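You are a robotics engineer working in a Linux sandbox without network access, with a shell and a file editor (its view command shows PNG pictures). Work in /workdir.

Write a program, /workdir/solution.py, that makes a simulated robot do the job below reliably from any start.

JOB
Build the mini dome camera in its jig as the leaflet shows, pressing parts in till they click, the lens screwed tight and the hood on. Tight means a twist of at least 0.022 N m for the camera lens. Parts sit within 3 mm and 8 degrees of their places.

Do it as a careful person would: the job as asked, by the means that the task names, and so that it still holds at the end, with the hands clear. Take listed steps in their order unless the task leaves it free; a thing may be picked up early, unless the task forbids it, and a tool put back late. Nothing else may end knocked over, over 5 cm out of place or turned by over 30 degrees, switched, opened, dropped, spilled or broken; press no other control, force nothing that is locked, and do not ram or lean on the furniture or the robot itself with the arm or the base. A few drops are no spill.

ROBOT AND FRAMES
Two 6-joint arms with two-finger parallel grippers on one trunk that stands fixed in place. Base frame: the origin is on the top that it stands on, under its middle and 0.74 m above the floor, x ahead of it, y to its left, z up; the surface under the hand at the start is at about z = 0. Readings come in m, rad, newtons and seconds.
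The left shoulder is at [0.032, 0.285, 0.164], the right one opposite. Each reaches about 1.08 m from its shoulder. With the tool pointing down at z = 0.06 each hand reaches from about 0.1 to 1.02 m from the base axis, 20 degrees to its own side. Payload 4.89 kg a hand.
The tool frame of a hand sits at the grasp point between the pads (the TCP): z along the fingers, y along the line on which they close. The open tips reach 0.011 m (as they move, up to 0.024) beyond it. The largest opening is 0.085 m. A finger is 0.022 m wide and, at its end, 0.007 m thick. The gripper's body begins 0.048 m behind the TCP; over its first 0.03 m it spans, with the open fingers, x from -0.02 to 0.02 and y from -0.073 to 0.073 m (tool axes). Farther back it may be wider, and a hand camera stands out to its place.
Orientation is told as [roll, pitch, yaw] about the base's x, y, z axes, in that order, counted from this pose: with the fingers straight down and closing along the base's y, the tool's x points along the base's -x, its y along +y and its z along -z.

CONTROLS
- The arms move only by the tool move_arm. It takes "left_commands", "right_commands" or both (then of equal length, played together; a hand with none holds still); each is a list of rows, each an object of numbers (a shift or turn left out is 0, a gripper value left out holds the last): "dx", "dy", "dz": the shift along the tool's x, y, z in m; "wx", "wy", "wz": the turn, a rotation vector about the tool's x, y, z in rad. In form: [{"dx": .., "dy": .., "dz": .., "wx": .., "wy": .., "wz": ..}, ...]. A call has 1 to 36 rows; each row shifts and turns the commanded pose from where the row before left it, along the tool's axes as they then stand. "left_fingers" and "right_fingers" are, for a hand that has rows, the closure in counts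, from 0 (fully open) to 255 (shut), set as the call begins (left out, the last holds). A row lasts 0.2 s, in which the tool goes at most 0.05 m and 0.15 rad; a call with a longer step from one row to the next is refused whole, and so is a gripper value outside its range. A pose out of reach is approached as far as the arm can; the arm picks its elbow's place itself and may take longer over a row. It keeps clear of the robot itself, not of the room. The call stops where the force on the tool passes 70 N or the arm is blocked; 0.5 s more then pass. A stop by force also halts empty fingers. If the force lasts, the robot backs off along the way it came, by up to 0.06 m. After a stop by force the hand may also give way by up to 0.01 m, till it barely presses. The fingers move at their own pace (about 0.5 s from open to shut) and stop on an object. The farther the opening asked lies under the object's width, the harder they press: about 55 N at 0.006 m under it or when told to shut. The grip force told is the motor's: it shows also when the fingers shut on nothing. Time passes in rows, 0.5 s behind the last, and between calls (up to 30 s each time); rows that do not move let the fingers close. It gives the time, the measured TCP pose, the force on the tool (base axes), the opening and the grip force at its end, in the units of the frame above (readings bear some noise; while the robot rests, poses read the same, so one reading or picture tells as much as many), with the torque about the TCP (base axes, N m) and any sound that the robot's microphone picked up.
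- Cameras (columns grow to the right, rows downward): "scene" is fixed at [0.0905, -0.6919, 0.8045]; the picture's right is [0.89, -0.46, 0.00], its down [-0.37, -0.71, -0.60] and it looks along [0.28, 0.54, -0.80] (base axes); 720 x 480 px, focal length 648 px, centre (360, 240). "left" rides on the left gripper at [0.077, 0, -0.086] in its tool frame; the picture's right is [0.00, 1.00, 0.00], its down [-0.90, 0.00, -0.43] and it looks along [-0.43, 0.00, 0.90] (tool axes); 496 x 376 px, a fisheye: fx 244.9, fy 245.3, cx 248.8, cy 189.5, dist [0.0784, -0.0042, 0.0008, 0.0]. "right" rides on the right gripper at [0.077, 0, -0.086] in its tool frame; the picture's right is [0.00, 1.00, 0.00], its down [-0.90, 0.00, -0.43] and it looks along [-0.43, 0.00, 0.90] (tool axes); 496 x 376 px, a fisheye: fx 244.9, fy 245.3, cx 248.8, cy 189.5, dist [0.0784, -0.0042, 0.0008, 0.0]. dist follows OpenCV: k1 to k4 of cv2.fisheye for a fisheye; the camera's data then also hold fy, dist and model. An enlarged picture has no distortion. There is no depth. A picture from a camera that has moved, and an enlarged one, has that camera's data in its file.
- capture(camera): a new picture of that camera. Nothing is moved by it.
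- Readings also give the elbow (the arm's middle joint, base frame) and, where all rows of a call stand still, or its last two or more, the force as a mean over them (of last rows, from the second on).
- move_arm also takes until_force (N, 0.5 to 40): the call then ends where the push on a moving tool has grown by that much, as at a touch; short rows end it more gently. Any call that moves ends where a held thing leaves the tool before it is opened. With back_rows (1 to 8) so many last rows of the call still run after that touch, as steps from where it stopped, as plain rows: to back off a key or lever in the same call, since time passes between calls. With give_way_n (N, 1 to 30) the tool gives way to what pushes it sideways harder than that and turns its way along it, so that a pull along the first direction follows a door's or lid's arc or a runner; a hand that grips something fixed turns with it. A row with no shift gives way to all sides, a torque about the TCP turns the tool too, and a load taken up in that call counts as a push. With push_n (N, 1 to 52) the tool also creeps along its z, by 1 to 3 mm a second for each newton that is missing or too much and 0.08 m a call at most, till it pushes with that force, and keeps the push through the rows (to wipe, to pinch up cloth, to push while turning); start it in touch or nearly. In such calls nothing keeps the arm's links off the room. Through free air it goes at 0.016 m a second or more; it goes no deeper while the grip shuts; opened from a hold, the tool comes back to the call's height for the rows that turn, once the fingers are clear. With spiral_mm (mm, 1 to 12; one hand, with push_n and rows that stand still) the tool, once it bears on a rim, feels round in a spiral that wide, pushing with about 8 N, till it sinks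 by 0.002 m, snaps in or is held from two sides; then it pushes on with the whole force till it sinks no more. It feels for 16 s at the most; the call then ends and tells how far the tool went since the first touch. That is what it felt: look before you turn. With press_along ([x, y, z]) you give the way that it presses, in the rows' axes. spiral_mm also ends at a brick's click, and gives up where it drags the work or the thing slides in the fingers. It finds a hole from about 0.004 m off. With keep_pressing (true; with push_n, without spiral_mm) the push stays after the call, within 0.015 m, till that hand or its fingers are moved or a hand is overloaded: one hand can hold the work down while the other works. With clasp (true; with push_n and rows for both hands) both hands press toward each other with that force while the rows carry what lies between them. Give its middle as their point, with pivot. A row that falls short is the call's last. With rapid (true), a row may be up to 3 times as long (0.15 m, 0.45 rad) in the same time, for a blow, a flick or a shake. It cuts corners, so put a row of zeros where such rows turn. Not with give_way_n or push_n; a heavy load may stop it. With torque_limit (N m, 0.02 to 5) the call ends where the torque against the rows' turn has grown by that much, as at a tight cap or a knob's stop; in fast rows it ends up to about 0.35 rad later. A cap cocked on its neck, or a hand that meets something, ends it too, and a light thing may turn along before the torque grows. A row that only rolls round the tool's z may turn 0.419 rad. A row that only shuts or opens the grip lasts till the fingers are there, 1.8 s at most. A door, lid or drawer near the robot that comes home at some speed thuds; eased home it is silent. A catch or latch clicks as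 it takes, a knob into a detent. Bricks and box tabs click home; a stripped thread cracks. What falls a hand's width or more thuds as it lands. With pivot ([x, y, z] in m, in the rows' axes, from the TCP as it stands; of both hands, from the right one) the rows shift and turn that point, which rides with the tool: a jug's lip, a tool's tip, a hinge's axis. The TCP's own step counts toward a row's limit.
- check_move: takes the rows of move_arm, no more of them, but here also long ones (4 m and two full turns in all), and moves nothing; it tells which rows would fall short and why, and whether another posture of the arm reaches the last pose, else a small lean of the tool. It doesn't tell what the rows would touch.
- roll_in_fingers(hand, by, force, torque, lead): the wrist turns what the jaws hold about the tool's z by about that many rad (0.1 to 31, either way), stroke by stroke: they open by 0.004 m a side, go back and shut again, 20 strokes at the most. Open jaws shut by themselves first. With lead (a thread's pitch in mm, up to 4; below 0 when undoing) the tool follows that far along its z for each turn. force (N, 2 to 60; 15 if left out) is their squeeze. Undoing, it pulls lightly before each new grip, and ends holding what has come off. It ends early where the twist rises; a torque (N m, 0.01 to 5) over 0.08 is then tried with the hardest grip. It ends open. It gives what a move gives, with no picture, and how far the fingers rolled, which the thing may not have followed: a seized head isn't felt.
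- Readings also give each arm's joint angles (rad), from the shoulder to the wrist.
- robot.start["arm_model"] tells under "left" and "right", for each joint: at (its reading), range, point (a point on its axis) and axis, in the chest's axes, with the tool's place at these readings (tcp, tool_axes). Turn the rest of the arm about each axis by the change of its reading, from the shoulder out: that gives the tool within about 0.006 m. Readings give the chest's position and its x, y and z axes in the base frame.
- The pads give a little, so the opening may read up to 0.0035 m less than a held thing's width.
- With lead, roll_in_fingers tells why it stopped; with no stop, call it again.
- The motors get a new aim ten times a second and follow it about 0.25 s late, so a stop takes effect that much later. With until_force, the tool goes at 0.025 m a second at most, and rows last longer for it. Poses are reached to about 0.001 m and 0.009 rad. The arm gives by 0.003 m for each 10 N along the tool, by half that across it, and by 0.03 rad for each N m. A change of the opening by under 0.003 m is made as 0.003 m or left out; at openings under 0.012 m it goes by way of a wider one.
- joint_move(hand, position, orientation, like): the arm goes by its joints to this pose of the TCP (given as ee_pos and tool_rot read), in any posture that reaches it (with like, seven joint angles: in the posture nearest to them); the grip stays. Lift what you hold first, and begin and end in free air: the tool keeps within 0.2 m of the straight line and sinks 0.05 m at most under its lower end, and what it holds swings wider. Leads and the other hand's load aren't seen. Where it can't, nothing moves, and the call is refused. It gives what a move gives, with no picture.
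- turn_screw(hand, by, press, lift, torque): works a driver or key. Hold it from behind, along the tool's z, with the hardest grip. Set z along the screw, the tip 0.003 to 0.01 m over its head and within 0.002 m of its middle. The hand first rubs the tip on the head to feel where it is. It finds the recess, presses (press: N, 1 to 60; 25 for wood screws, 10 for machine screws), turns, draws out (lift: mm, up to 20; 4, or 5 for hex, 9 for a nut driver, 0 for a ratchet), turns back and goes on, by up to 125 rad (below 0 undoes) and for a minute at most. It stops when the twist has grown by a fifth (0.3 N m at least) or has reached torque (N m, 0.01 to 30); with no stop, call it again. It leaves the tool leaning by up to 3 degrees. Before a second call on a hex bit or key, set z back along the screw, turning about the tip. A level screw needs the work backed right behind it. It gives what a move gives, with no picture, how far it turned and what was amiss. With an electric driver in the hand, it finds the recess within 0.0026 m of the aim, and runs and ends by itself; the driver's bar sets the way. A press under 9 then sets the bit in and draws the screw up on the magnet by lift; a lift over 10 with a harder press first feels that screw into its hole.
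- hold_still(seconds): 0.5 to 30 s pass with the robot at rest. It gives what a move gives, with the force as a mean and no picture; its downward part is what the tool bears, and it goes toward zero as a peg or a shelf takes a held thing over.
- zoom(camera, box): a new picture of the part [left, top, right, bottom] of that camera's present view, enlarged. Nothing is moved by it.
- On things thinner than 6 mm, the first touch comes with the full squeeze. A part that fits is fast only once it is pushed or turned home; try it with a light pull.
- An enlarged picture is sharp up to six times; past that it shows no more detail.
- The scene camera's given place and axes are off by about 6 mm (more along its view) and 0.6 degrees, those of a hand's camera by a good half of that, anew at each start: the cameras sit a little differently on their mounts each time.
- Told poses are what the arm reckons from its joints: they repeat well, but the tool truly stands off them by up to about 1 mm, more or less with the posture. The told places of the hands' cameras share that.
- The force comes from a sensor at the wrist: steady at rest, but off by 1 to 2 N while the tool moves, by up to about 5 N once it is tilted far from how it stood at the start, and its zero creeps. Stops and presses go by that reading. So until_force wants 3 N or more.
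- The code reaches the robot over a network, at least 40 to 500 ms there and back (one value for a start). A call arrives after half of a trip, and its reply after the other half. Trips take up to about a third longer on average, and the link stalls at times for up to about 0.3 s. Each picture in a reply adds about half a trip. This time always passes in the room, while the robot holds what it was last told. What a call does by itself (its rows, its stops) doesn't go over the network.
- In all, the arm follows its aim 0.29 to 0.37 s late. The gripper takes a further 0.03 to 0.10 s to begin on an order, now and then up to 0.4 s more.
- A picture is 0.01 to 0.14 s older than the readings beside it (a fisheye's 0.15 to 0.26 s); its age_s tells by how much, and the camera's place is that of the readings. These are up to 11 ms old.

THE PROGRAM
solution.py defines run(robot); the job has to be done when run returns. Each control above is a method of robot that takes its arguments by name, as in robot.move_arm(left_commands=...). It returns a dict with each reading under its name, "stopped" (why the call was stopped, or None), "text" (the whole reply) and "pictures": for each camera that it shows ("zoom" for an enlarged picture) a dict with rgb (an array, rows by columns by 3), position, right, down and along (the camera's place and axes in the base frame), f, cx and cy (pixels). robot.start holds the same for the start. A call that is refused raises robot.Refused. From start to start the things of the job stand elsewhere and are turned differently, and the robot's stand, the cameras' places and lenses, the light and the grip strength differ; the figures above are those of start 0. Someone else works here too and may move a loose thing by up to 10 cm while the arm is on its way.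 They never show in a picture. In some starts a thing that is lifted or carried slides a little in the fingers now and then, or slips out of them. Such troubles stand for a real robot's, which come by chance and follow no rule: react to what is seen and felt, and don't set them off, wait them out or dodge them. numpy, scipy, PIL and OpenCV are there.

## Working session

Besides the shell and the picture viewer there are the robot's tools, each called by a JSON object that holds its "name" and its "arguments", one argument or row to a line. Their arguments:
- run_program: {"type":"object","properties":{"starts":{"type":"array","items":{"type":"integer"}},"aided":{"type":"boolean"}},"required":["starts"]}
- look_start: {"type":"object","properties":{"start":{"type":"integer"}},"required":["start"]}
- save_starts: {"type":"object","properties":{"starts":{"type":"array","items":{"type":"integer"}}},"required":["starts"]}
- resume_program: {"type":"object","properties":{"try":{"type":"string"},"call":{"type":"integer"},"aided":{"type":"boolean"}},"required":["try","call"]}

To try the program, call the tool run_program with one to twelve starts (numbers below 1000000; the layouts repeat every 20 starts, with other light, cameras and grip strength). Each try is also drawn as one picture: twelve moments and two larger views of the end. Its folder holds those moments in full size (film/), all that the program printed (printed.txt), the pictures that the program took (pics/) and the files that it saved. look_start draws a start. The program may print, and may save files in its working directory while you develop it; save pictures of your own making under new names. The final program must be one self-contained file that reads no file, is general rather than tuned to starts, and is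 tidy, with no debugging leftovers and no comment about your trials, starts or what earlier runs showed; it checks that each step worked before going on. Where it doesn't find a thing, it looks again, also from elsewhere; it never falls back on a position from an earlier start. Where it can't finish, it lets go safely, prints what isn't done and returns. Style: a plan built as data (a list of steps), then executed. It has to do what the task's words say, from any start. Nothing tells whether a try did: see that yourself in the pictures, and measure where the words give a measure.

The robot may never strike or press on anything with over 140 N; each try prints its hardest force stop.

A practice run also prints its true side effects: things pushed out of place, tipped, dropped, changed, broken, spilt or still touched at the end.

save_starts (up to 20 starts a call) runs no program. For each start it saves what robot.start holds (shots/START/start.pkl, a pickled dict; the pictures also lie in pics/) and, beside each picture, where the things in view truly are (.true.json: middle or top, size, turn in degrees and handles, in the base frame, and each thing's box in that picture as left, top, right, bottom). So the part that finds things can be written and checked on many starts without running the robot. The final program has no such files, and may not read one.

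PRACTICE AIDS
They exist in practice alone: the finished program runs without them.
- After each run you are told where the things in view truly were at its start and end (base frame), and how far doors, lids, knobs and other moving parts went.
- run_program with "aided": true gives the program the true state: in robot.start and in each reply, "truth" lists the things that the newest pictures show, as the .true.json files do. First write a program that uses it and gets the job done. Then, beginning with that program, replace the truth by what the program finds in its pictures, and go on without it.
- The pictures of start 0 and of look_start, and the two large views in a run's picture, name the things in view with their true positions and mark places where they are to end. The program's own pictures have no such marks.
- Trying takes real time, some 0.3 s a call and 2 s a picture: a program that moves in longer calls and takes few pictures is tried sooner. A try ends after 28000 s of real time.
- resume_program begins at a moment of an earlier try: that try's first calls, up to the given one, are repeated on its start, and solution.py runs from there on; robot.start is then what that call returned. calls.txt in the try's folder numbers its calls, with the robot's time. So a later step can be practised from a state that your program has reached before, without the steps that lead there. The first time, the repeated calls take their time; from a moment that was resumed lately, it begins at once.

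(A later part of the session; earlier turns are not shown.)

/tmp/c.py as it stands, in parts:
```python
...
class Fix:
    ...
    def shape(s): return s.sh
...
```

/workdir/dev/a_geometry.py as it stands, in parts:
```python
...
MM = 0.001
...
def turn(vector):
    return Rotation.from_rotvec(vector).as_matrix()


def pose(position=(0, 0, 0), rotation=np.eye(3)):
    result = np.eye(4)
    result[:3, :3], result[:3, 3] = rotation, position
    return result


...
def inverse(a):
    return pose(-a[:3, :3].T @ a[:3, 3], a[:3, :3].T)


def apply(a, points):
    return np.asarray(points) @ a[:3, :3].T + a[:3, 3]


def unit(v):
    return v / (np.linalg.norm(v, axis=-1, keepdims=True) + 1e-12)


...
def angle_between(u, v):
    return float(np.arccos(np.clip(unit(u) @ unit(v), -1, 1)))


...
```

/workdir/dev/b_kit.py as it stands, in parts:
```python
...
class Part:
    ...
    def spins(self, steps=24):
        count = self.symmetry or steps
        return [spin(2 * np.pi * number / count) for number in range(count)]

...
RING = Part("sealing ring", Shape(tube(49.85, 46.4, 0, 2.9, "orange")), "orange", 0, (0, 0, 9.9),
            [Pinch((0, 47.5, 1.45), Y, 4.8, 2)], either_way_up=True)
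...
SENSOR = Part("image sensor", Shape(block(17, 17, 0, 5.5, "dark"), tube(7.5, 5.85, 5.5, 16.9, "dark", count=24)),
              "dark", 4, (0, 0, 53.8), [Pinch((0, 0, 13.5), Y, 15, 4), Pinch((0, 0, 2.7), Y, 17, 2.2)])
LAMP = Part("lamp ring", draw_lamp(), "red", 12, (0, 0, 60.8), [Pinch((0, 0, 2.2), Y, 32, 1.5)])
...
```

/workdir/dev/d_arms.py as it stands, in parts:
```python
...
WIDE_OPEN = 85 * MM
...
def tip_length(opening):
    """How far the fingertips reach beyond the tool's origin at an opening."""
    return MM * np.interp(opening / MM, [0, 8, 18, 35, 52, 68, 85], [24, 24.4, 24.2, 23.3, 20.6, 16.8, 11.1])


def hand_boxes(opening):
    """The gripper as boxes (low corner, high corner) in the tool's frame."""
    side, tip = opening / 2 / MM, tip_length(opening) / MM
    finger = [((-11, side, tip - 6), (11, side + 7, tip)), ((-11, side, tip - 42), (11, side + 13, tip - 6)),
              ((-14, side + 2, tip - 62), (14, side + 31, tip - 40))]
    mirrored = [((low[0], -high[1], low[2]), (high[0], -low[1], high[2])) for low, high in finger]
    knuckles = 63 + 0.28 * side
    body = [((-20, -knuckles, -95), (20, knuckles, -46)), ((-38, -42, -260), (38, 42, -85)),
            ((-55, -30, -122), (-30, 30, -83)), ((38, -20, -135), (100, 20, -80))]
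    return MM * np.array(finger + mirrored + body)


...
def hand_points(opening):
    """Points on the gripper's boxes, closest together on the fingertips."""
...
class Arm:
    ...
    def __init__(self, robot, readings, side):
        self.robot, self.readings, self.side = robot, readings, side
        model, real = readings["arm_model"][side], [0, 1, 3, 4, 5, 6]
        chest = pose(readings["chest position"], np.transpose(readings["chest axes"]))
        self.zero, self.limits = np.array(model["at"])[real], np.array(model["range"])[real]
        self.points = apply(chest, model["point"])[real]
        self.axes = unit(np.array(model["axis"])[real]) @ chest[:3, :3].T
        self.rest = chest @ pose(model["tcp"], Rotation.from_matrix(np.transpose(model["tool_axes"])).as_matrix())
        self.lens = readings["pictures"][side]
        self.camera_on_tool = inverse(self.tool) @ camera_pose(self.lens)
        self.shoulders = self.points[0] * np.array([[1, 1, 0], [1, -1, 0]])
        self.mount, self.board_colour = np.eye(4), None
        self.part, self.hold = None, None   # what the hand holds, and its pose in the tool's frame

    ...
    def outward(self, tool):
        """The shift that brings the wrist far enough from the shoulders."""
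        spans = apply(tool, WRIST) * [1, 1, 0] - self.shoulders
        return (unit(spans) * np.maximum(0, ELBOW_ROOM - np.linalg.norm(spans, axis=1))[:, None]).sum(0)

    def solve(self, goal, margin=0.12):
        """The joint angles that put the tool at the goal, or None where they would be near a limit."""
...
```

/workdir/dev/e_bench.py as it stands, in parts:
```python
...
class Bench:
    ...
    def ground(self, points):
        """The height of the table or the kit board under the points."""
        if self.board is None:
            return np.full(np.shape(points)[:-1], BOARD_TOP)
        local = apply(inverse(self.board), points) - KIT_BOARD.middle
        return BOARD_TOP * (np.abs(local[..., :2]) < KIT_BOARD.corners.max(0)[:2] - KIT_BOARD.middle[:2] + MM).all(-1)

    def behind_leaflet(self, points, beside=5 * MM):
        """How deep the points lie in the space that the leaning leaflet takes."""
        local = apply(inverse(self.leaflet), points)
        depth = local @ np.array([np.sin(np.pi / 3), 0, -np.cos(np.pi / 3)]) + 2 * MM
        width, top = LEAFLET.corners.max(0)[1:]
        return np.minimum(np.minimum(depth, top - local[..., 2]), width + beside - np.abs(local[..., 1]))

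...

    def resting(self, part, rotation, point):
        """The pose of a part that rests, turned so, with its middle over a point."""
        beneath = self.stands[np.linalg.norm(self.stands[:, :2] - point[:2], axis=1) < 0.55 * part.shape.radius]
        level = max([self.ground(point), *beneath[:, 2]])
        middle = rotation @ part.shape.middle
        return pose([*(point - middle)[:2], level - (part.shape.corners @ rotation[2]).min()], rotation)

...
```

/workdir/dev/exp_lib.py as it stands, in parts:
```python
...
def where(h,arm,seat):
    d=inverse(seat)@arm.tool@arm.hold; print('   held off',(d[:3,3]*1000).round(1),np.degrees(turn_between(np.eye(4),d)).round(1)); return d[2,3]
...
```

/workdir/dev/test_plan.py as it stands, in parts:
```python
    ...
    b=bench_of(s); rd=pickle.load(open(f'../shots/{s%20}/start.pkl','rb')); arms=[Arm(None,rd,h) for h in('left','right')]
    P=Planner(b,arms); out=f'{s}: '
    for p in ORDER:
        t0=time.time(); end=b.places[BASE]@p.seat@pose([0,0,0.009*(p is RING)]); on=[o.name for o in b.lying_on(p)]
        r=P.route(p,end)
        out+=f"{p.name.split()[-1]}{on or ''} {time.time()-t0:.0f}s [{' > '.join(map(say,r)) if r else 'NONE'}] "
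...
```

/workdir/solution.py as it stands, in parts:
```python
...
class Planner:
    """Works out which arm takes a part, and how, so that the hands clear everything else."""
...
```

```bash
cd /workdir/dev
cat > f_grips.py <<'E'


# ---------------------------------------------------------------- choosing grips

ROOM = 5 * MM         # clearance beyond this brings nothing
MOST_TILT = 0.8       # of the tool, from straight down


@dataclass(frozen=True, eq=False)
class Grip:
    """The tool's pose in a part's frame, the width between the pads, and how second-rate the hold is."""
    tool: np.ndarray
    width: float
    cost: float = 0.0

    @property
    def openings(self):
        """Holding, and let go."""
        return self.width, min(WIDE_OPEN, max(self.width + 8 * MM, 14 * MM))


@dataclass(frozen=True, eq=False)
class Stance:
    """An arm with a grip on a part that has a pose."""
    arm: Arm
    grip: Grip
    place: np.ndarray

    @property
    def tool(self):
        return self.place @ self.grip.tool


def hand_gap(tool, opening, points):
    """The least distance between a gripper and some points, as far as it matters; below zero inside."""
    local, least = apply(inverse(tool), points), ROOM
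    for boxes in np.split(hand_boxes(opening), [6]):
        near = local
        for axis, low, high in zip(range(3), boxes.min((0, 1)) - ROOM, boxes.max((0, 1)) + ROOM):
            near = near[(near[:, axis] > low) & (near[:, axis] < high)]
        beyond = np.abs(near[:, None] - boxes.mean(1)) - np.ptp(boxes, axis=1) / 2
        beyond = beyond[beyond.max(2) < ROOM]
        least = (np.linalg.norm(np.maximum(beyond, 0), axis=1) + np.minimum(beyond.max(1), 0)).min(initial=least)
    return least


def squeeze_cost(gap):
    return np.inf if gap < 0.7 * MM else 1.5 * (1 - min(gap, ROOM) / ROOM) ** 2


def strain(arm, tool):
    """The cost of a pose for an arm; infinite out of its reach."""
    joints = None if arm.outward(tool).any() else arm.solve(tool)
    if joints is None:
        return np.inf
    across = max(0.0, -arm.sign * tool[1, 3])
    return 0.03 * joints[5] ** 2 + 6 * across ** 2


def cheapest(options, finish, patience=np.inf):
    """Of (cost, option) pairs, the one that costs least with what finish(option) -> (cost, result) adds.

    patience limits how many more options are tried once one works.
    """
    winner = np.inf, None
    for cost, option in sorted(options, key=lambda entry: entry[0]):
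        if cost + 0.05 >= winner[0] or patience < 0:
            break
        extra, result = finish(option)
        if cost + extra < winner[0]:
            winner = cost + extra, result
        patience -= winner[0] < np.inf
    return winner


@cache
def grips_on(part):
    """Every grip that touches the part with the pads alone."""
    grips = []
    for rank, pinch in enumerate(part.pinches):
        width = pinch.width * MM
        cloud = part.cloud[::1 + len(part.cloud) // 3000]
        first = -Z if abs(pinch.closing[2]) < 0.5 else unit(np.cross(pinch.closing, Y))
        for degrees in (*range(0, 360, 15), 7, -7, 83, -83, 97, -97):
            along = turn(np.radians(degrees) * pinch.closing) @ first
            for closing, aside, shallow in product((pinch.closing, -pinch.closing), (0, -8, 8), (0, 1.2)):
                axes = np.transpose([np.cross(closing, along), closing, along])
                offset = [aside * MM, 0, (pinch.depth - shallow) * MM - tip_length(width)]
                tool = pose(np.array(pinch.middle) * MM + axes @ offset, axes)
                if hand_gap(tool, width + 1.5 * MM, cloud) > 0:
                    grips.append(Grip(tool, width, 0.5 * rank + 0.05 * abs(aside) + 0.7 * shallow))
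    return grips


class Site:
    """A place for a part and what stands round it: tells what each grip costs there."""

    def __init__(self, bench, part, place):
        self.bench, self.part, self.known = bench, part, {}
        self.places = place @ np.array(part.spins(16 if abs(place[2, 2]) > 0.99 else 48))
        points = bench.points(without=[part])
        aside = np.linalg.norm(points[:, :2] - place[:2, 3], axis=1) - part.shape.radius
        sparse = (aside < 25 * MM) | (np.arange(len(points)) % 4 == 0)
        self.obstacles = points[sparse & (aside < 0.07 + 1.5 * np.maximum(0, points[:, 2] - place[2, 3]))]

    def crowding(self, tool, openings):
        """The cost of how near the hand comes to things; infinite where it would touch one."""
        gap = ROOM
        for opening in openings:
            points = apply(tool, hand_points(opening))
            if (points[:, 2] - self.bench.ground(points)).min() < 0.5 * MM:
                return np.inf
            obstacles = self.obstacles[self.obstacles[:, 2] > points[:, 2].min() - ROOM]
            gap = min(gap, -self.bench.behind_leaflet(points).max() - 4 * MM, hand_gap(tool, opening, obstacles))
        return squeeze_cost(gap)

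    def tilt_costs(self, grip):
        """For each of the part's like poses, the cost of the tool's tilt."""
        tilts = np.arccos(np.clip(-(self.places @ grip.tool)[:, 2, 2], -1, 1))
        return np.where(tilts > MOST_TILT, np.inf, 4 * tilts ** 2)

    def stance(self, arm, grip):
        """The cost and the best of the stances that the part's symmetry allows with a grip."""
        if grip not in self.known:
            self.known[grip] = [(cost + self.crowding(place @ grip.tool, grip.openings), place)
                                for cost, place in zip(self.tilt_costs(grip), self.places) if cost < np.inf]
        return cheapest([(cost + 0.03 * (1 + (place @ grip.tool)[0, 0]), place) for cost, place in self.known[grip]],
                        lambda place: (strain(arm, place @ grip.tool), Stance(arm, grip, place)), patience=3)

    def stances(self, arm, count):
        """Some of the best (cost, stance) pairs for an arm."""
        found = []
        for grip in sorted(grips_on(self.part), key=lambda grip: grip.cost + self.tilt_costs(grip).min()):
            if len(found) < count:
                cost, stance = self.stance(arm, grip)
                found += [(grip.cost + cost, stance)] if stance else []
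        return found


def direct(start, end, arms):
    """The stances in which one arm takes a part at one site and sets it at another, or None."""
    def finish(option):
        arm, grip, tilts = option
        cost, take = start.stance(arm, grip)
        more, put = end.stance(arm, grip) if take else (np.inf, None)
        return cost + more - tilts, [take, put]

    tilts = [(grip, start.tilt_costs(grip).min() + end.tilt_costs(grip).min()) for grip in grips_on(start.part)]
    return cheapest([(grip.cost + tilt, (arm, grip, tilt)) for grip, tilt in tilts for arm in arms], finish, patience=60)[1]


def meeting(site, giver, taker):
    """The cost, and the stances in which a part goes from the grip of one stance to that of another, above a site."""
    give, take = giver.grip, taker.grip

    def finish(turned):
        other = turned @ take.tool
        gap = min(min(hand_gap(give.tool, mine, apply(other, hand_points(theirs))),
                      hand_gap(other, theirs, apply(give.tool, hand_points(mine))))
                  for mine, theirs in zip(give.openings, take.openings[::-1]))
        if squeeze_cost(gap) == np.inf:
            return np.inf, None
        down = unit(give.tool[:3, 2] + other[:3, 2])
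        across = giver.arm.sign * unit(other[:3, 2] - give.tool[:3, 2])
        upright = np.array([np.cross(across, -down), across, -down])

        def locate(place):
            pair = [Stance(giver.arm, give, place), Stance(taker.arm, take, place @ turned)]
            return sum(strain(each.arm, each.tool) + site.crowding(each.tool, each.grip.openings) for each in pair), pair

        cost, pair = cheapest([(0.4 * abs(yaw) + 3 * z, pose(site.places[0][:3, 3] + z * Z, turn(yaw * Z) @ upright))
                               for yaw in (0, -0.5, 0.5) for z in (0.14, 0.22)], locate)
        return cost + squeeze_cost(gap), pair

    options = []
    for turned in site.part.spins(8):
        other = turned @ take.tool
        spread = angle_between(give.tool[:3, 2], other[:3, 2])
        if 1.2 < spread < 2.6:
            options.append((0.5 * abs(give.tool[:3, 1] @ other[:3, 1]) + (spread - np.pi / 2) ** 2, turned))
    return cheapest(options, finish)


def handed_over(start, end, arms):
    """The stances in which one arm takes a part and gives it, and the other receives it and sets it, or None."""
    between, options = Site(start.bench, start.part, pose([0.38, 0, 0])), []

    def finish(option):
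        cost, pair = meeting(between, *option)
        return cost, pair and [option[0], *pair, option[1]]

    for giver, taker in (arms, arms[::-1]):
        options += [(cost + more, (take, put))
                    for (cost, take), (more, put) in product(start.stances(giver, 40), end.stances(taker, 16))]
    return cheapest(options, finish, patience=150)[1]


def route(bench, part, end, arms):
    sites = Site(bench, part, bench.places[part]), Site(bench, part, end)
    return direct(*sites, arms) or handed_over(*sites, arms)
E
python3 - <<'E'
import re
s=open('d_arms.py').read()
s=s.replace("""        self.robot, self.readings, self.side = robot, readings, side
""","""        self.robot, self.readings, self.side = robot, readings, side
        self.sign = 1 if side == "left" else -1
""")
s=s.replace("def hand_boxes(opening):","@cache\ndef hand_boxes(opening):")
open('d_arms.py','w').write(s)
s=open('e_bench.py').read()
s=s.replace("""    def resting(self, part, rotation, point):""","""    def points(self, without=()):
        \"\"\"Points on the stands and the parts.\"\"\"
        return np.vstack([self.stands, *(apply(place, part.cloud) for part, place in self.places.items() if part not in without)])

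    def resting(self, part, rotation, point):""")
open('e_bench.py','w').write(s)
s=open('b_kit.py').read()
s=s.replace("(0, 0, 53.8)","(0, 0, 54.8)")
open('b_kit.py','w').write(s)
s=open('test_plan.py').read()
s=s.replace("P=Planner(b,arms); ","").replace("r=P.route(p,end)","r=route(b,p,end,arms)").replace("0.009*(p is RING)","0.0096*(p is RING)")
open('test_plan.py','w').write(s)
E
export OMP_NUM_THREADS=1 OPENBLAS_NUM_THREADS=1; (python3 test_plan.py 100 103 106 108 110 > /tmp/p1.txt 2>&1 &  python3 test_plan.py 111 112 116 117 118 > /tmp/p2.txt 2>&1; wait); cat /tmp/p1.txt /tmp/p2.txt
```

```text
100: ring 1s [r w5 c0.0 t0 > r w5 c0.0 t0] board 1s [r w16 c0.5 t7 > r w16 c0.5 t7] microphone 3s [l w8 c0.9 t0 > l w8 c0.9 t45 > r w8 c0.0 t45 > r w8 c0.0 t0] speaker 0s [l w12 c0.0 t0 > l w12 c0.0 t0] module 2s [l w18 c0.9 t0 > l w18 c0.9 t45 > r w6 c0.0 t45 > r w6 c0.0 t0] ring 0s [r w46 c0.0 t0 > r w46 c0.0 t0] eyeball 1s [r w38 c0.0 t0 > r w38 c0.0 t0] sensor 0s [r w15 c0.0 t0 > r w15 c0.0 t0] ring 2s [r w32 c0.8 t0 > r w32 c0.8 t0] lens 1s [r w17 c0.0 t0 > r w17 c0.0 t0] liner 1s [r w54 c0.0 t30 > r w54 c0.0 t30] hood 1s [r w59 c0.0 t0 > r w59 c0.0 t0] 
103: ring['circuit board'] 2s [l w5 c0.0 t22 > l w5 c0.0 t0] board 0s [r w12 c0.0 t5 > r w12 c0.0 t0] microphone 1s [NONE] speaker 1s [l w12 c0.0 t0 > l w12 c0.0 t0] module 2s [l w18 c0.9 t0 > l w18 c0.9 t45 > r w6 c0.0 t45 > r w6 c0.0 t0] ring 0s [r w46 c0.0 t0 > r w46 c0.0 t0] eyeball 0s [r w38 c0.0 t0 > r w38 c0.0 t0] sensor 0s [r w15 c0.0 t0 > r w15 c0.0 t0] ring 2s [r w32 c0.8 t0 > r w32 c0.8 t0] lens 1s [r w17 c0.0 t0 > r w17 c0.0 t0] liner 0s [r w54 c0.0 t7 > r w54 c0.0 t7] hood 0s [r w59 c0.0 t0 > r w59 c0.0 t0] 
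106: ring['circuit board'] 2s [l w5 c0.0 t22 > l w5 c0.0 t0] board 0s [r w16 c0.5 t2 > r w16 c0.5 t7] microphone 1s [NONE] speaker 0s [r w12 c0.0 t0 > r w12 c0.0 t0] module 1s [l w18 c0.9 t0 > l w18 c0.9 t45 > r w6 c0.0 t45 > r w6 c0.0 t0] ring 0s [r w46 c0.0 t0 > r w46 c0.0 t0] eyeball 0s [r w38 c0.0 t0 > r w38 c0.0 t0] sensor 0s [r w15 c0.0 t0 > r w15 c0.0 t0] ring 2s [r w32 c0.8 t0 > r w32 c0.8 t0] lens 1s [r w17 c0.0 t0 > r w17 c0.0 t0] liner 0s [r w54 c0.0 t0 > r w54 c0.0 t0] hood 0s [r w59 c0.0 t0 > r w59 c0.0 t0] 
108: ring['circuit board'] 1s [l w5 c0.0 t22 > l w5 c0.0 t0] board 0s [l w16 c0.5 t8 > l w16 c0.5 t7] microphone 2s [l w8 c1.7 t15 > l w8 c1.7 t45 > r w8 c0.0 t45 > r w8 c0.0 t15] speaker 0s [l w12 c0.0 t0 > l w12 c0.0 t0] module 2s [l w18 c0.9 t0 > l w18 c0.9 t45 > r w6 c0.0 t45 > r w6 c0.0 t0] ring 0s [r w46 c0.0 t0 > r w46 c0.0 t0] eyeball 0s [r w38 c0.0 t7 > r w38 c0.0 t7] sensor 0s [r w15 c0.0 t0 > r w15 c0.0 t0] ring 1s [r w32 c0.8 t0 > r w32 c0.8 t0] lens 1s [r w17 c0.0 t0 > r w17 c0.0 t0] liner 0s [r w54 c0.0 t0 > r w54 c0.0 t0] hood 0s [r w59 c0.0 t0 > r w59 c0.0 t0] 
110: ring 1s [l w5 c0.0 t0 > l w5 c0.0 t0] board 0s [r w16 c0.5 t7 > r w16 c0.5 t7] microphone 0s [NONE] speaker 0s [r w12 c0.0 t0 > r w12 c0.0 t0] module 0s [NONE] ring 0s [r w46 c0.0 t0 > r w46 c0.0 t0] eyeball 0s [r w38 c0.0 t7 > r w38 c0.0 t7] sensor 0s [r w15 c0.0 t0 > r w15 c0.0 t0] ring 2s [r w32 c0.8 t0 > r w32 c0.8 t0] lens 1s [r w17 c0.0 t0 > r w17 c0.0 t0] liner 1s [r w54 c0.0 t30 > r w54 c0.0 t30] hood 0s [r w59 c0.0 t0 > r w59 c0.0 t0] 
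111: ring 1s [l w5 c0.0 t0 > l w5 c0.0 t0] board 1s [r w12 c0.0 t0 > r w12 c0.0 t0] microphone 3s [l w8 c0.9 t0 > l w8 c0.9 t45 > r w8 c0.0 t45 > r w8 c0.0 t0] speaker 0s [r w12 c0.0 t0 > r w12 c0.0 t0] module 2s [l w18 c0.9 t0 > l w18 c0.9 t45 > r w6 c0.0 t45 > r w6 c0.0 t0] ring 0s [r w46 c0.0 t12 > r w46 c0.0 t0] eyeball 1s [r w38 c0.0 t30 > r w38 c0.0 t30] sensor 0s [r w15 c0.0 t0 > r w15 c0.0 t0] ring 2s [r w32 c0.8 t0 > r w32 c0.8 t0] lens 1s [r w17 c0.0 t0 > r w17 c0.0 t0] liner 1s [r w54 c0.0 t0 > r w54 c0.0 t0] hood 1s [r w59 c0.0 t0 > r w59 c0.0 t0] 
112: ring 1s [l w5 c0.0 t0 > l w5 c0.0 t0] board 0s [r w16 c0.5 t7 > r w16 c0.5 t7] microphone 3s [r w8 c0.9 t0 > r w8 c0.9 t45 > l w8 c0.0 t45 > l w8 c0.0 t0] speaker 1s [r w12 c0.0 t0 > r w12 c0.0 t0] module 0s [NONE] ring 0s [r w46 c0.4 t45 > r w46 c0.4 t45] eyeball 1s [NONE] sensor 0s [r w15 c0.0 t0 > r w15 c0.0 t0] ring 2s [r w32 c0.8 t0 > r w32 c0.8 t0] lens 1s [r w17 c0.0 t0 > r w17 c0.0 t0] liner 0s [r w54 c0.0 t0 > r w54 c0.0 t0] hood 0s [r w59 c0.0 t0 > r w59 c0.0 t0] 
116: ring['circuit board'] 1s [l w5 c0.0 t22 > l w5 c0.0 t0] board 0s [l w12 c0.0 t6 > l w12 c0.0 t0] microphone 7s [r w8 c1.7 t15 > r w8 c1.7 t45 > l w8 c0.0 t45 > l w8 c0.0 t15] speaker 0s [l w12 c0.0 t0 > l w12 c0.0 t0] module 1s [l w18 c0.9 t25 > l w18 c0.9 t49 > r w6 c0.0 t49 > r w6 c0.0 t0] ring 0s [r w46 c0.0 t11 > r w46 c0.0 t7] eyeball 2s [l w47 c1.7 t45 > l w47 c1.7 t42 > r w38 c0.0 t42 > r w38 c0.0 t0] sensor 0s [l w15 c0.0 t0 > l w15 c0.0 t0] ring 1s [r w32 c0.8 t0 > r w32 c0.8 t0] lens 1s [r w17 c0.0 t0 > r w17 c0.0 t0] liner 0s [r w54 c0.0 t0 > r w54 c0.0 t0] hood 0s [l w59 c0.0 t0 > l w59 c0.0 t0] 
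117: ring 1s [l w5 c0.0 t0 > l w5 c0.0 t0] board 0s [r w16 c0.5 t7 > r w16 c0.5 t7] microphone 2s [l w8 c0.9 t0 > l w8 c0.9 t45 > r w8 c0.0 t45 > r w8 c0.0 t0] speaker 0s [r w12 c0.0 t0 > r w12 c0.0 t0] module 0s [r w18 c1.7 t15 > r w18 c1.7 t38 > l w6 c0.4 t38 > l w6 c0.4 t7] ring 0s [r w46 c0.4 t15 > r w46 c0.4 t15] eyeball 0s [r w38 c0.0 t0 > r w38 c0.0 t0] sensor 0s [r w15 c0.0 t0 > r w15 c0.0 t0] ring 1s [r w32 c0.8 t0 > r w32 c0.8 t0] lens 1s [r w17 c0.0 t0 > r w17 c0.0 t0] liner 0s [r w54 c0.0 t0 > r w54 c0.0 t0] hood 0s [r w59 c0.0 t0 > r w59 c0.0 t0] 
118: ring 1s [l w5 c0.0 t0 > l w5 c0.0 t0] board 0s [r w12 c0.0 t8 > r w12 c0.0 t0] microphone 5s [l w8 c0.9 t0 > l w8 c0.9 t45 > r w8 c0.0 t45 > r w8 c0.0 t0] speaker 0s [r w12 c0.0 t0 > r w12 c0.0 t0] module 1s [l w18 c0.9 t0 > l w18 c0.9 t45 > r w6 c0.0 t45 > r w6 c0.0 t0] ring 0s [r w46 c0.4 t30 > r w46 c0.4 t30] eyeball 0s [r w38 c0.0 t0 > r w38 c0.0 t0] sensor 0s [r w15 c0.0 t0 > r w15 c0.0 t0] ring 2s [r w32 c0.8 t0 > r w32 c0.8 t0] lens 1s [r w17 c0.0 t0 > r w17 c0.0 t0] liner 0s [r w54 c0.0 t0 > r w54 c0.0 t0] hood 0s [r w59 c0.0 t0 > r w59 c0.0 t0] 
```

```bash
cd /workdir/dev; ls -la; wc -l [a-z]_*.py
```

```text
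total 220
drwxr-xr-x 2 agent agent  4096 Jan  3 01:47 .
drwxr-xr-x 7 agent agent  4096 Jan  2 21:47 ..
-rw-r--r-- 1 agent agent  8033 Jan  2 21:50 a_geometry.py
-rw-r--r-- 1 agent agent  8442 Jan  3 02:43 b_kit.py
-rw-r--r-- 1 agent agent   271 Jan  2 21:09 build.py
-rw-r--r-- 1 agent agent 14865 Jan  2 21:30 c_view.py
-rw-r--r-- 1 agent agent  8816 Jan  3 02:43 d_arms.py
-rw-r--r-- 1 agent agent   505 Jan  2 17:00 data.py
-rw-r--r-- 1 agent agent 10288 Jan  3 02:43 e_bench.py
-rw-r--r-- 1 agent agent  1082 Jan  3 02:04 exp.py
-rw-r--r-- 1 agent agent  2189 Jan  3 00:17 exp_lib.py
-rw-r--r-- 1 agent agent  8930 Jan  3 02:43 f_grips.py
-rw-r--r-- 1 agent agent  4676 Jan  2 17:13 fit9.pkl
-rw-r--r-- 1 agent agent  8674 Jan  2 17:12 fit_all.py
-rw-r--r-- 1 agent agent  1830 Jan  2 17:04 fit_base.py
-rw-r--r-- 1 agent agent  2765 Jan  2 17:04 fitdims.py
-rw-r--r-- 1 agent agent  9039 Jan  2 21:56 g_job.py
-rw-r--r-- 1 agent agent  2239 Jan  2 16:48 lib0.py
-rw-r--r-- 1 agent agent  2121 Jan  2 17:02 meas.py
-rw-r--r-- 1 agent agent   593 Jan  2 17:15 meas2.py
-rw-r--r-- 1 agent agent  1461 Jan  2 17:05 mounts006.pkl
-rw-r--r-- 1 agent agent  3433 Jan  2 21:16 mounts008.pkl
-rw-r--r-- 1 agent agent   633 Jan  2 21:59 ov.py
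-rw-r--r-- 1 agent agent 19589 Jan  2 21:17 poses008.pkl
-rw-r--r-- 1 agent agent  1133 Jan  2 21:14 r.py
-rw-r--r-- 1 agent agent    42 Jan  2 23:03 resume.txt
-rw-r--r-- 1 agent agent  2245 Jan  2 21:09 tail_collect.py
-rw-r--r-- 1 agent agent  4461 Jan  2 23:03 tail_dev.py
-rw-r--r-- 1 agent agent  1354 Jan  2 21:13 tail_reach.py
-rw-r--r-- 1 agent agent  1227 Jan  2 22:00 test_cal.py
-rw-r--r-- 1 agent agent  1694 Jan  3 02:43 test_plan.py
-rw-r--r-- 1 agent agent  2239 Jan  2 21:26 test_survey.py
-rw-r--r-- 1 agent agent  1908 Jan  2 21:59 tools.py
  196 a_geometry.py
  146 b_kit.py
  263 c_view.py
  172 d_arms.py
  182 e_bench.py
  200 f_grips.py
  194 g_job.py
 1353 total
```

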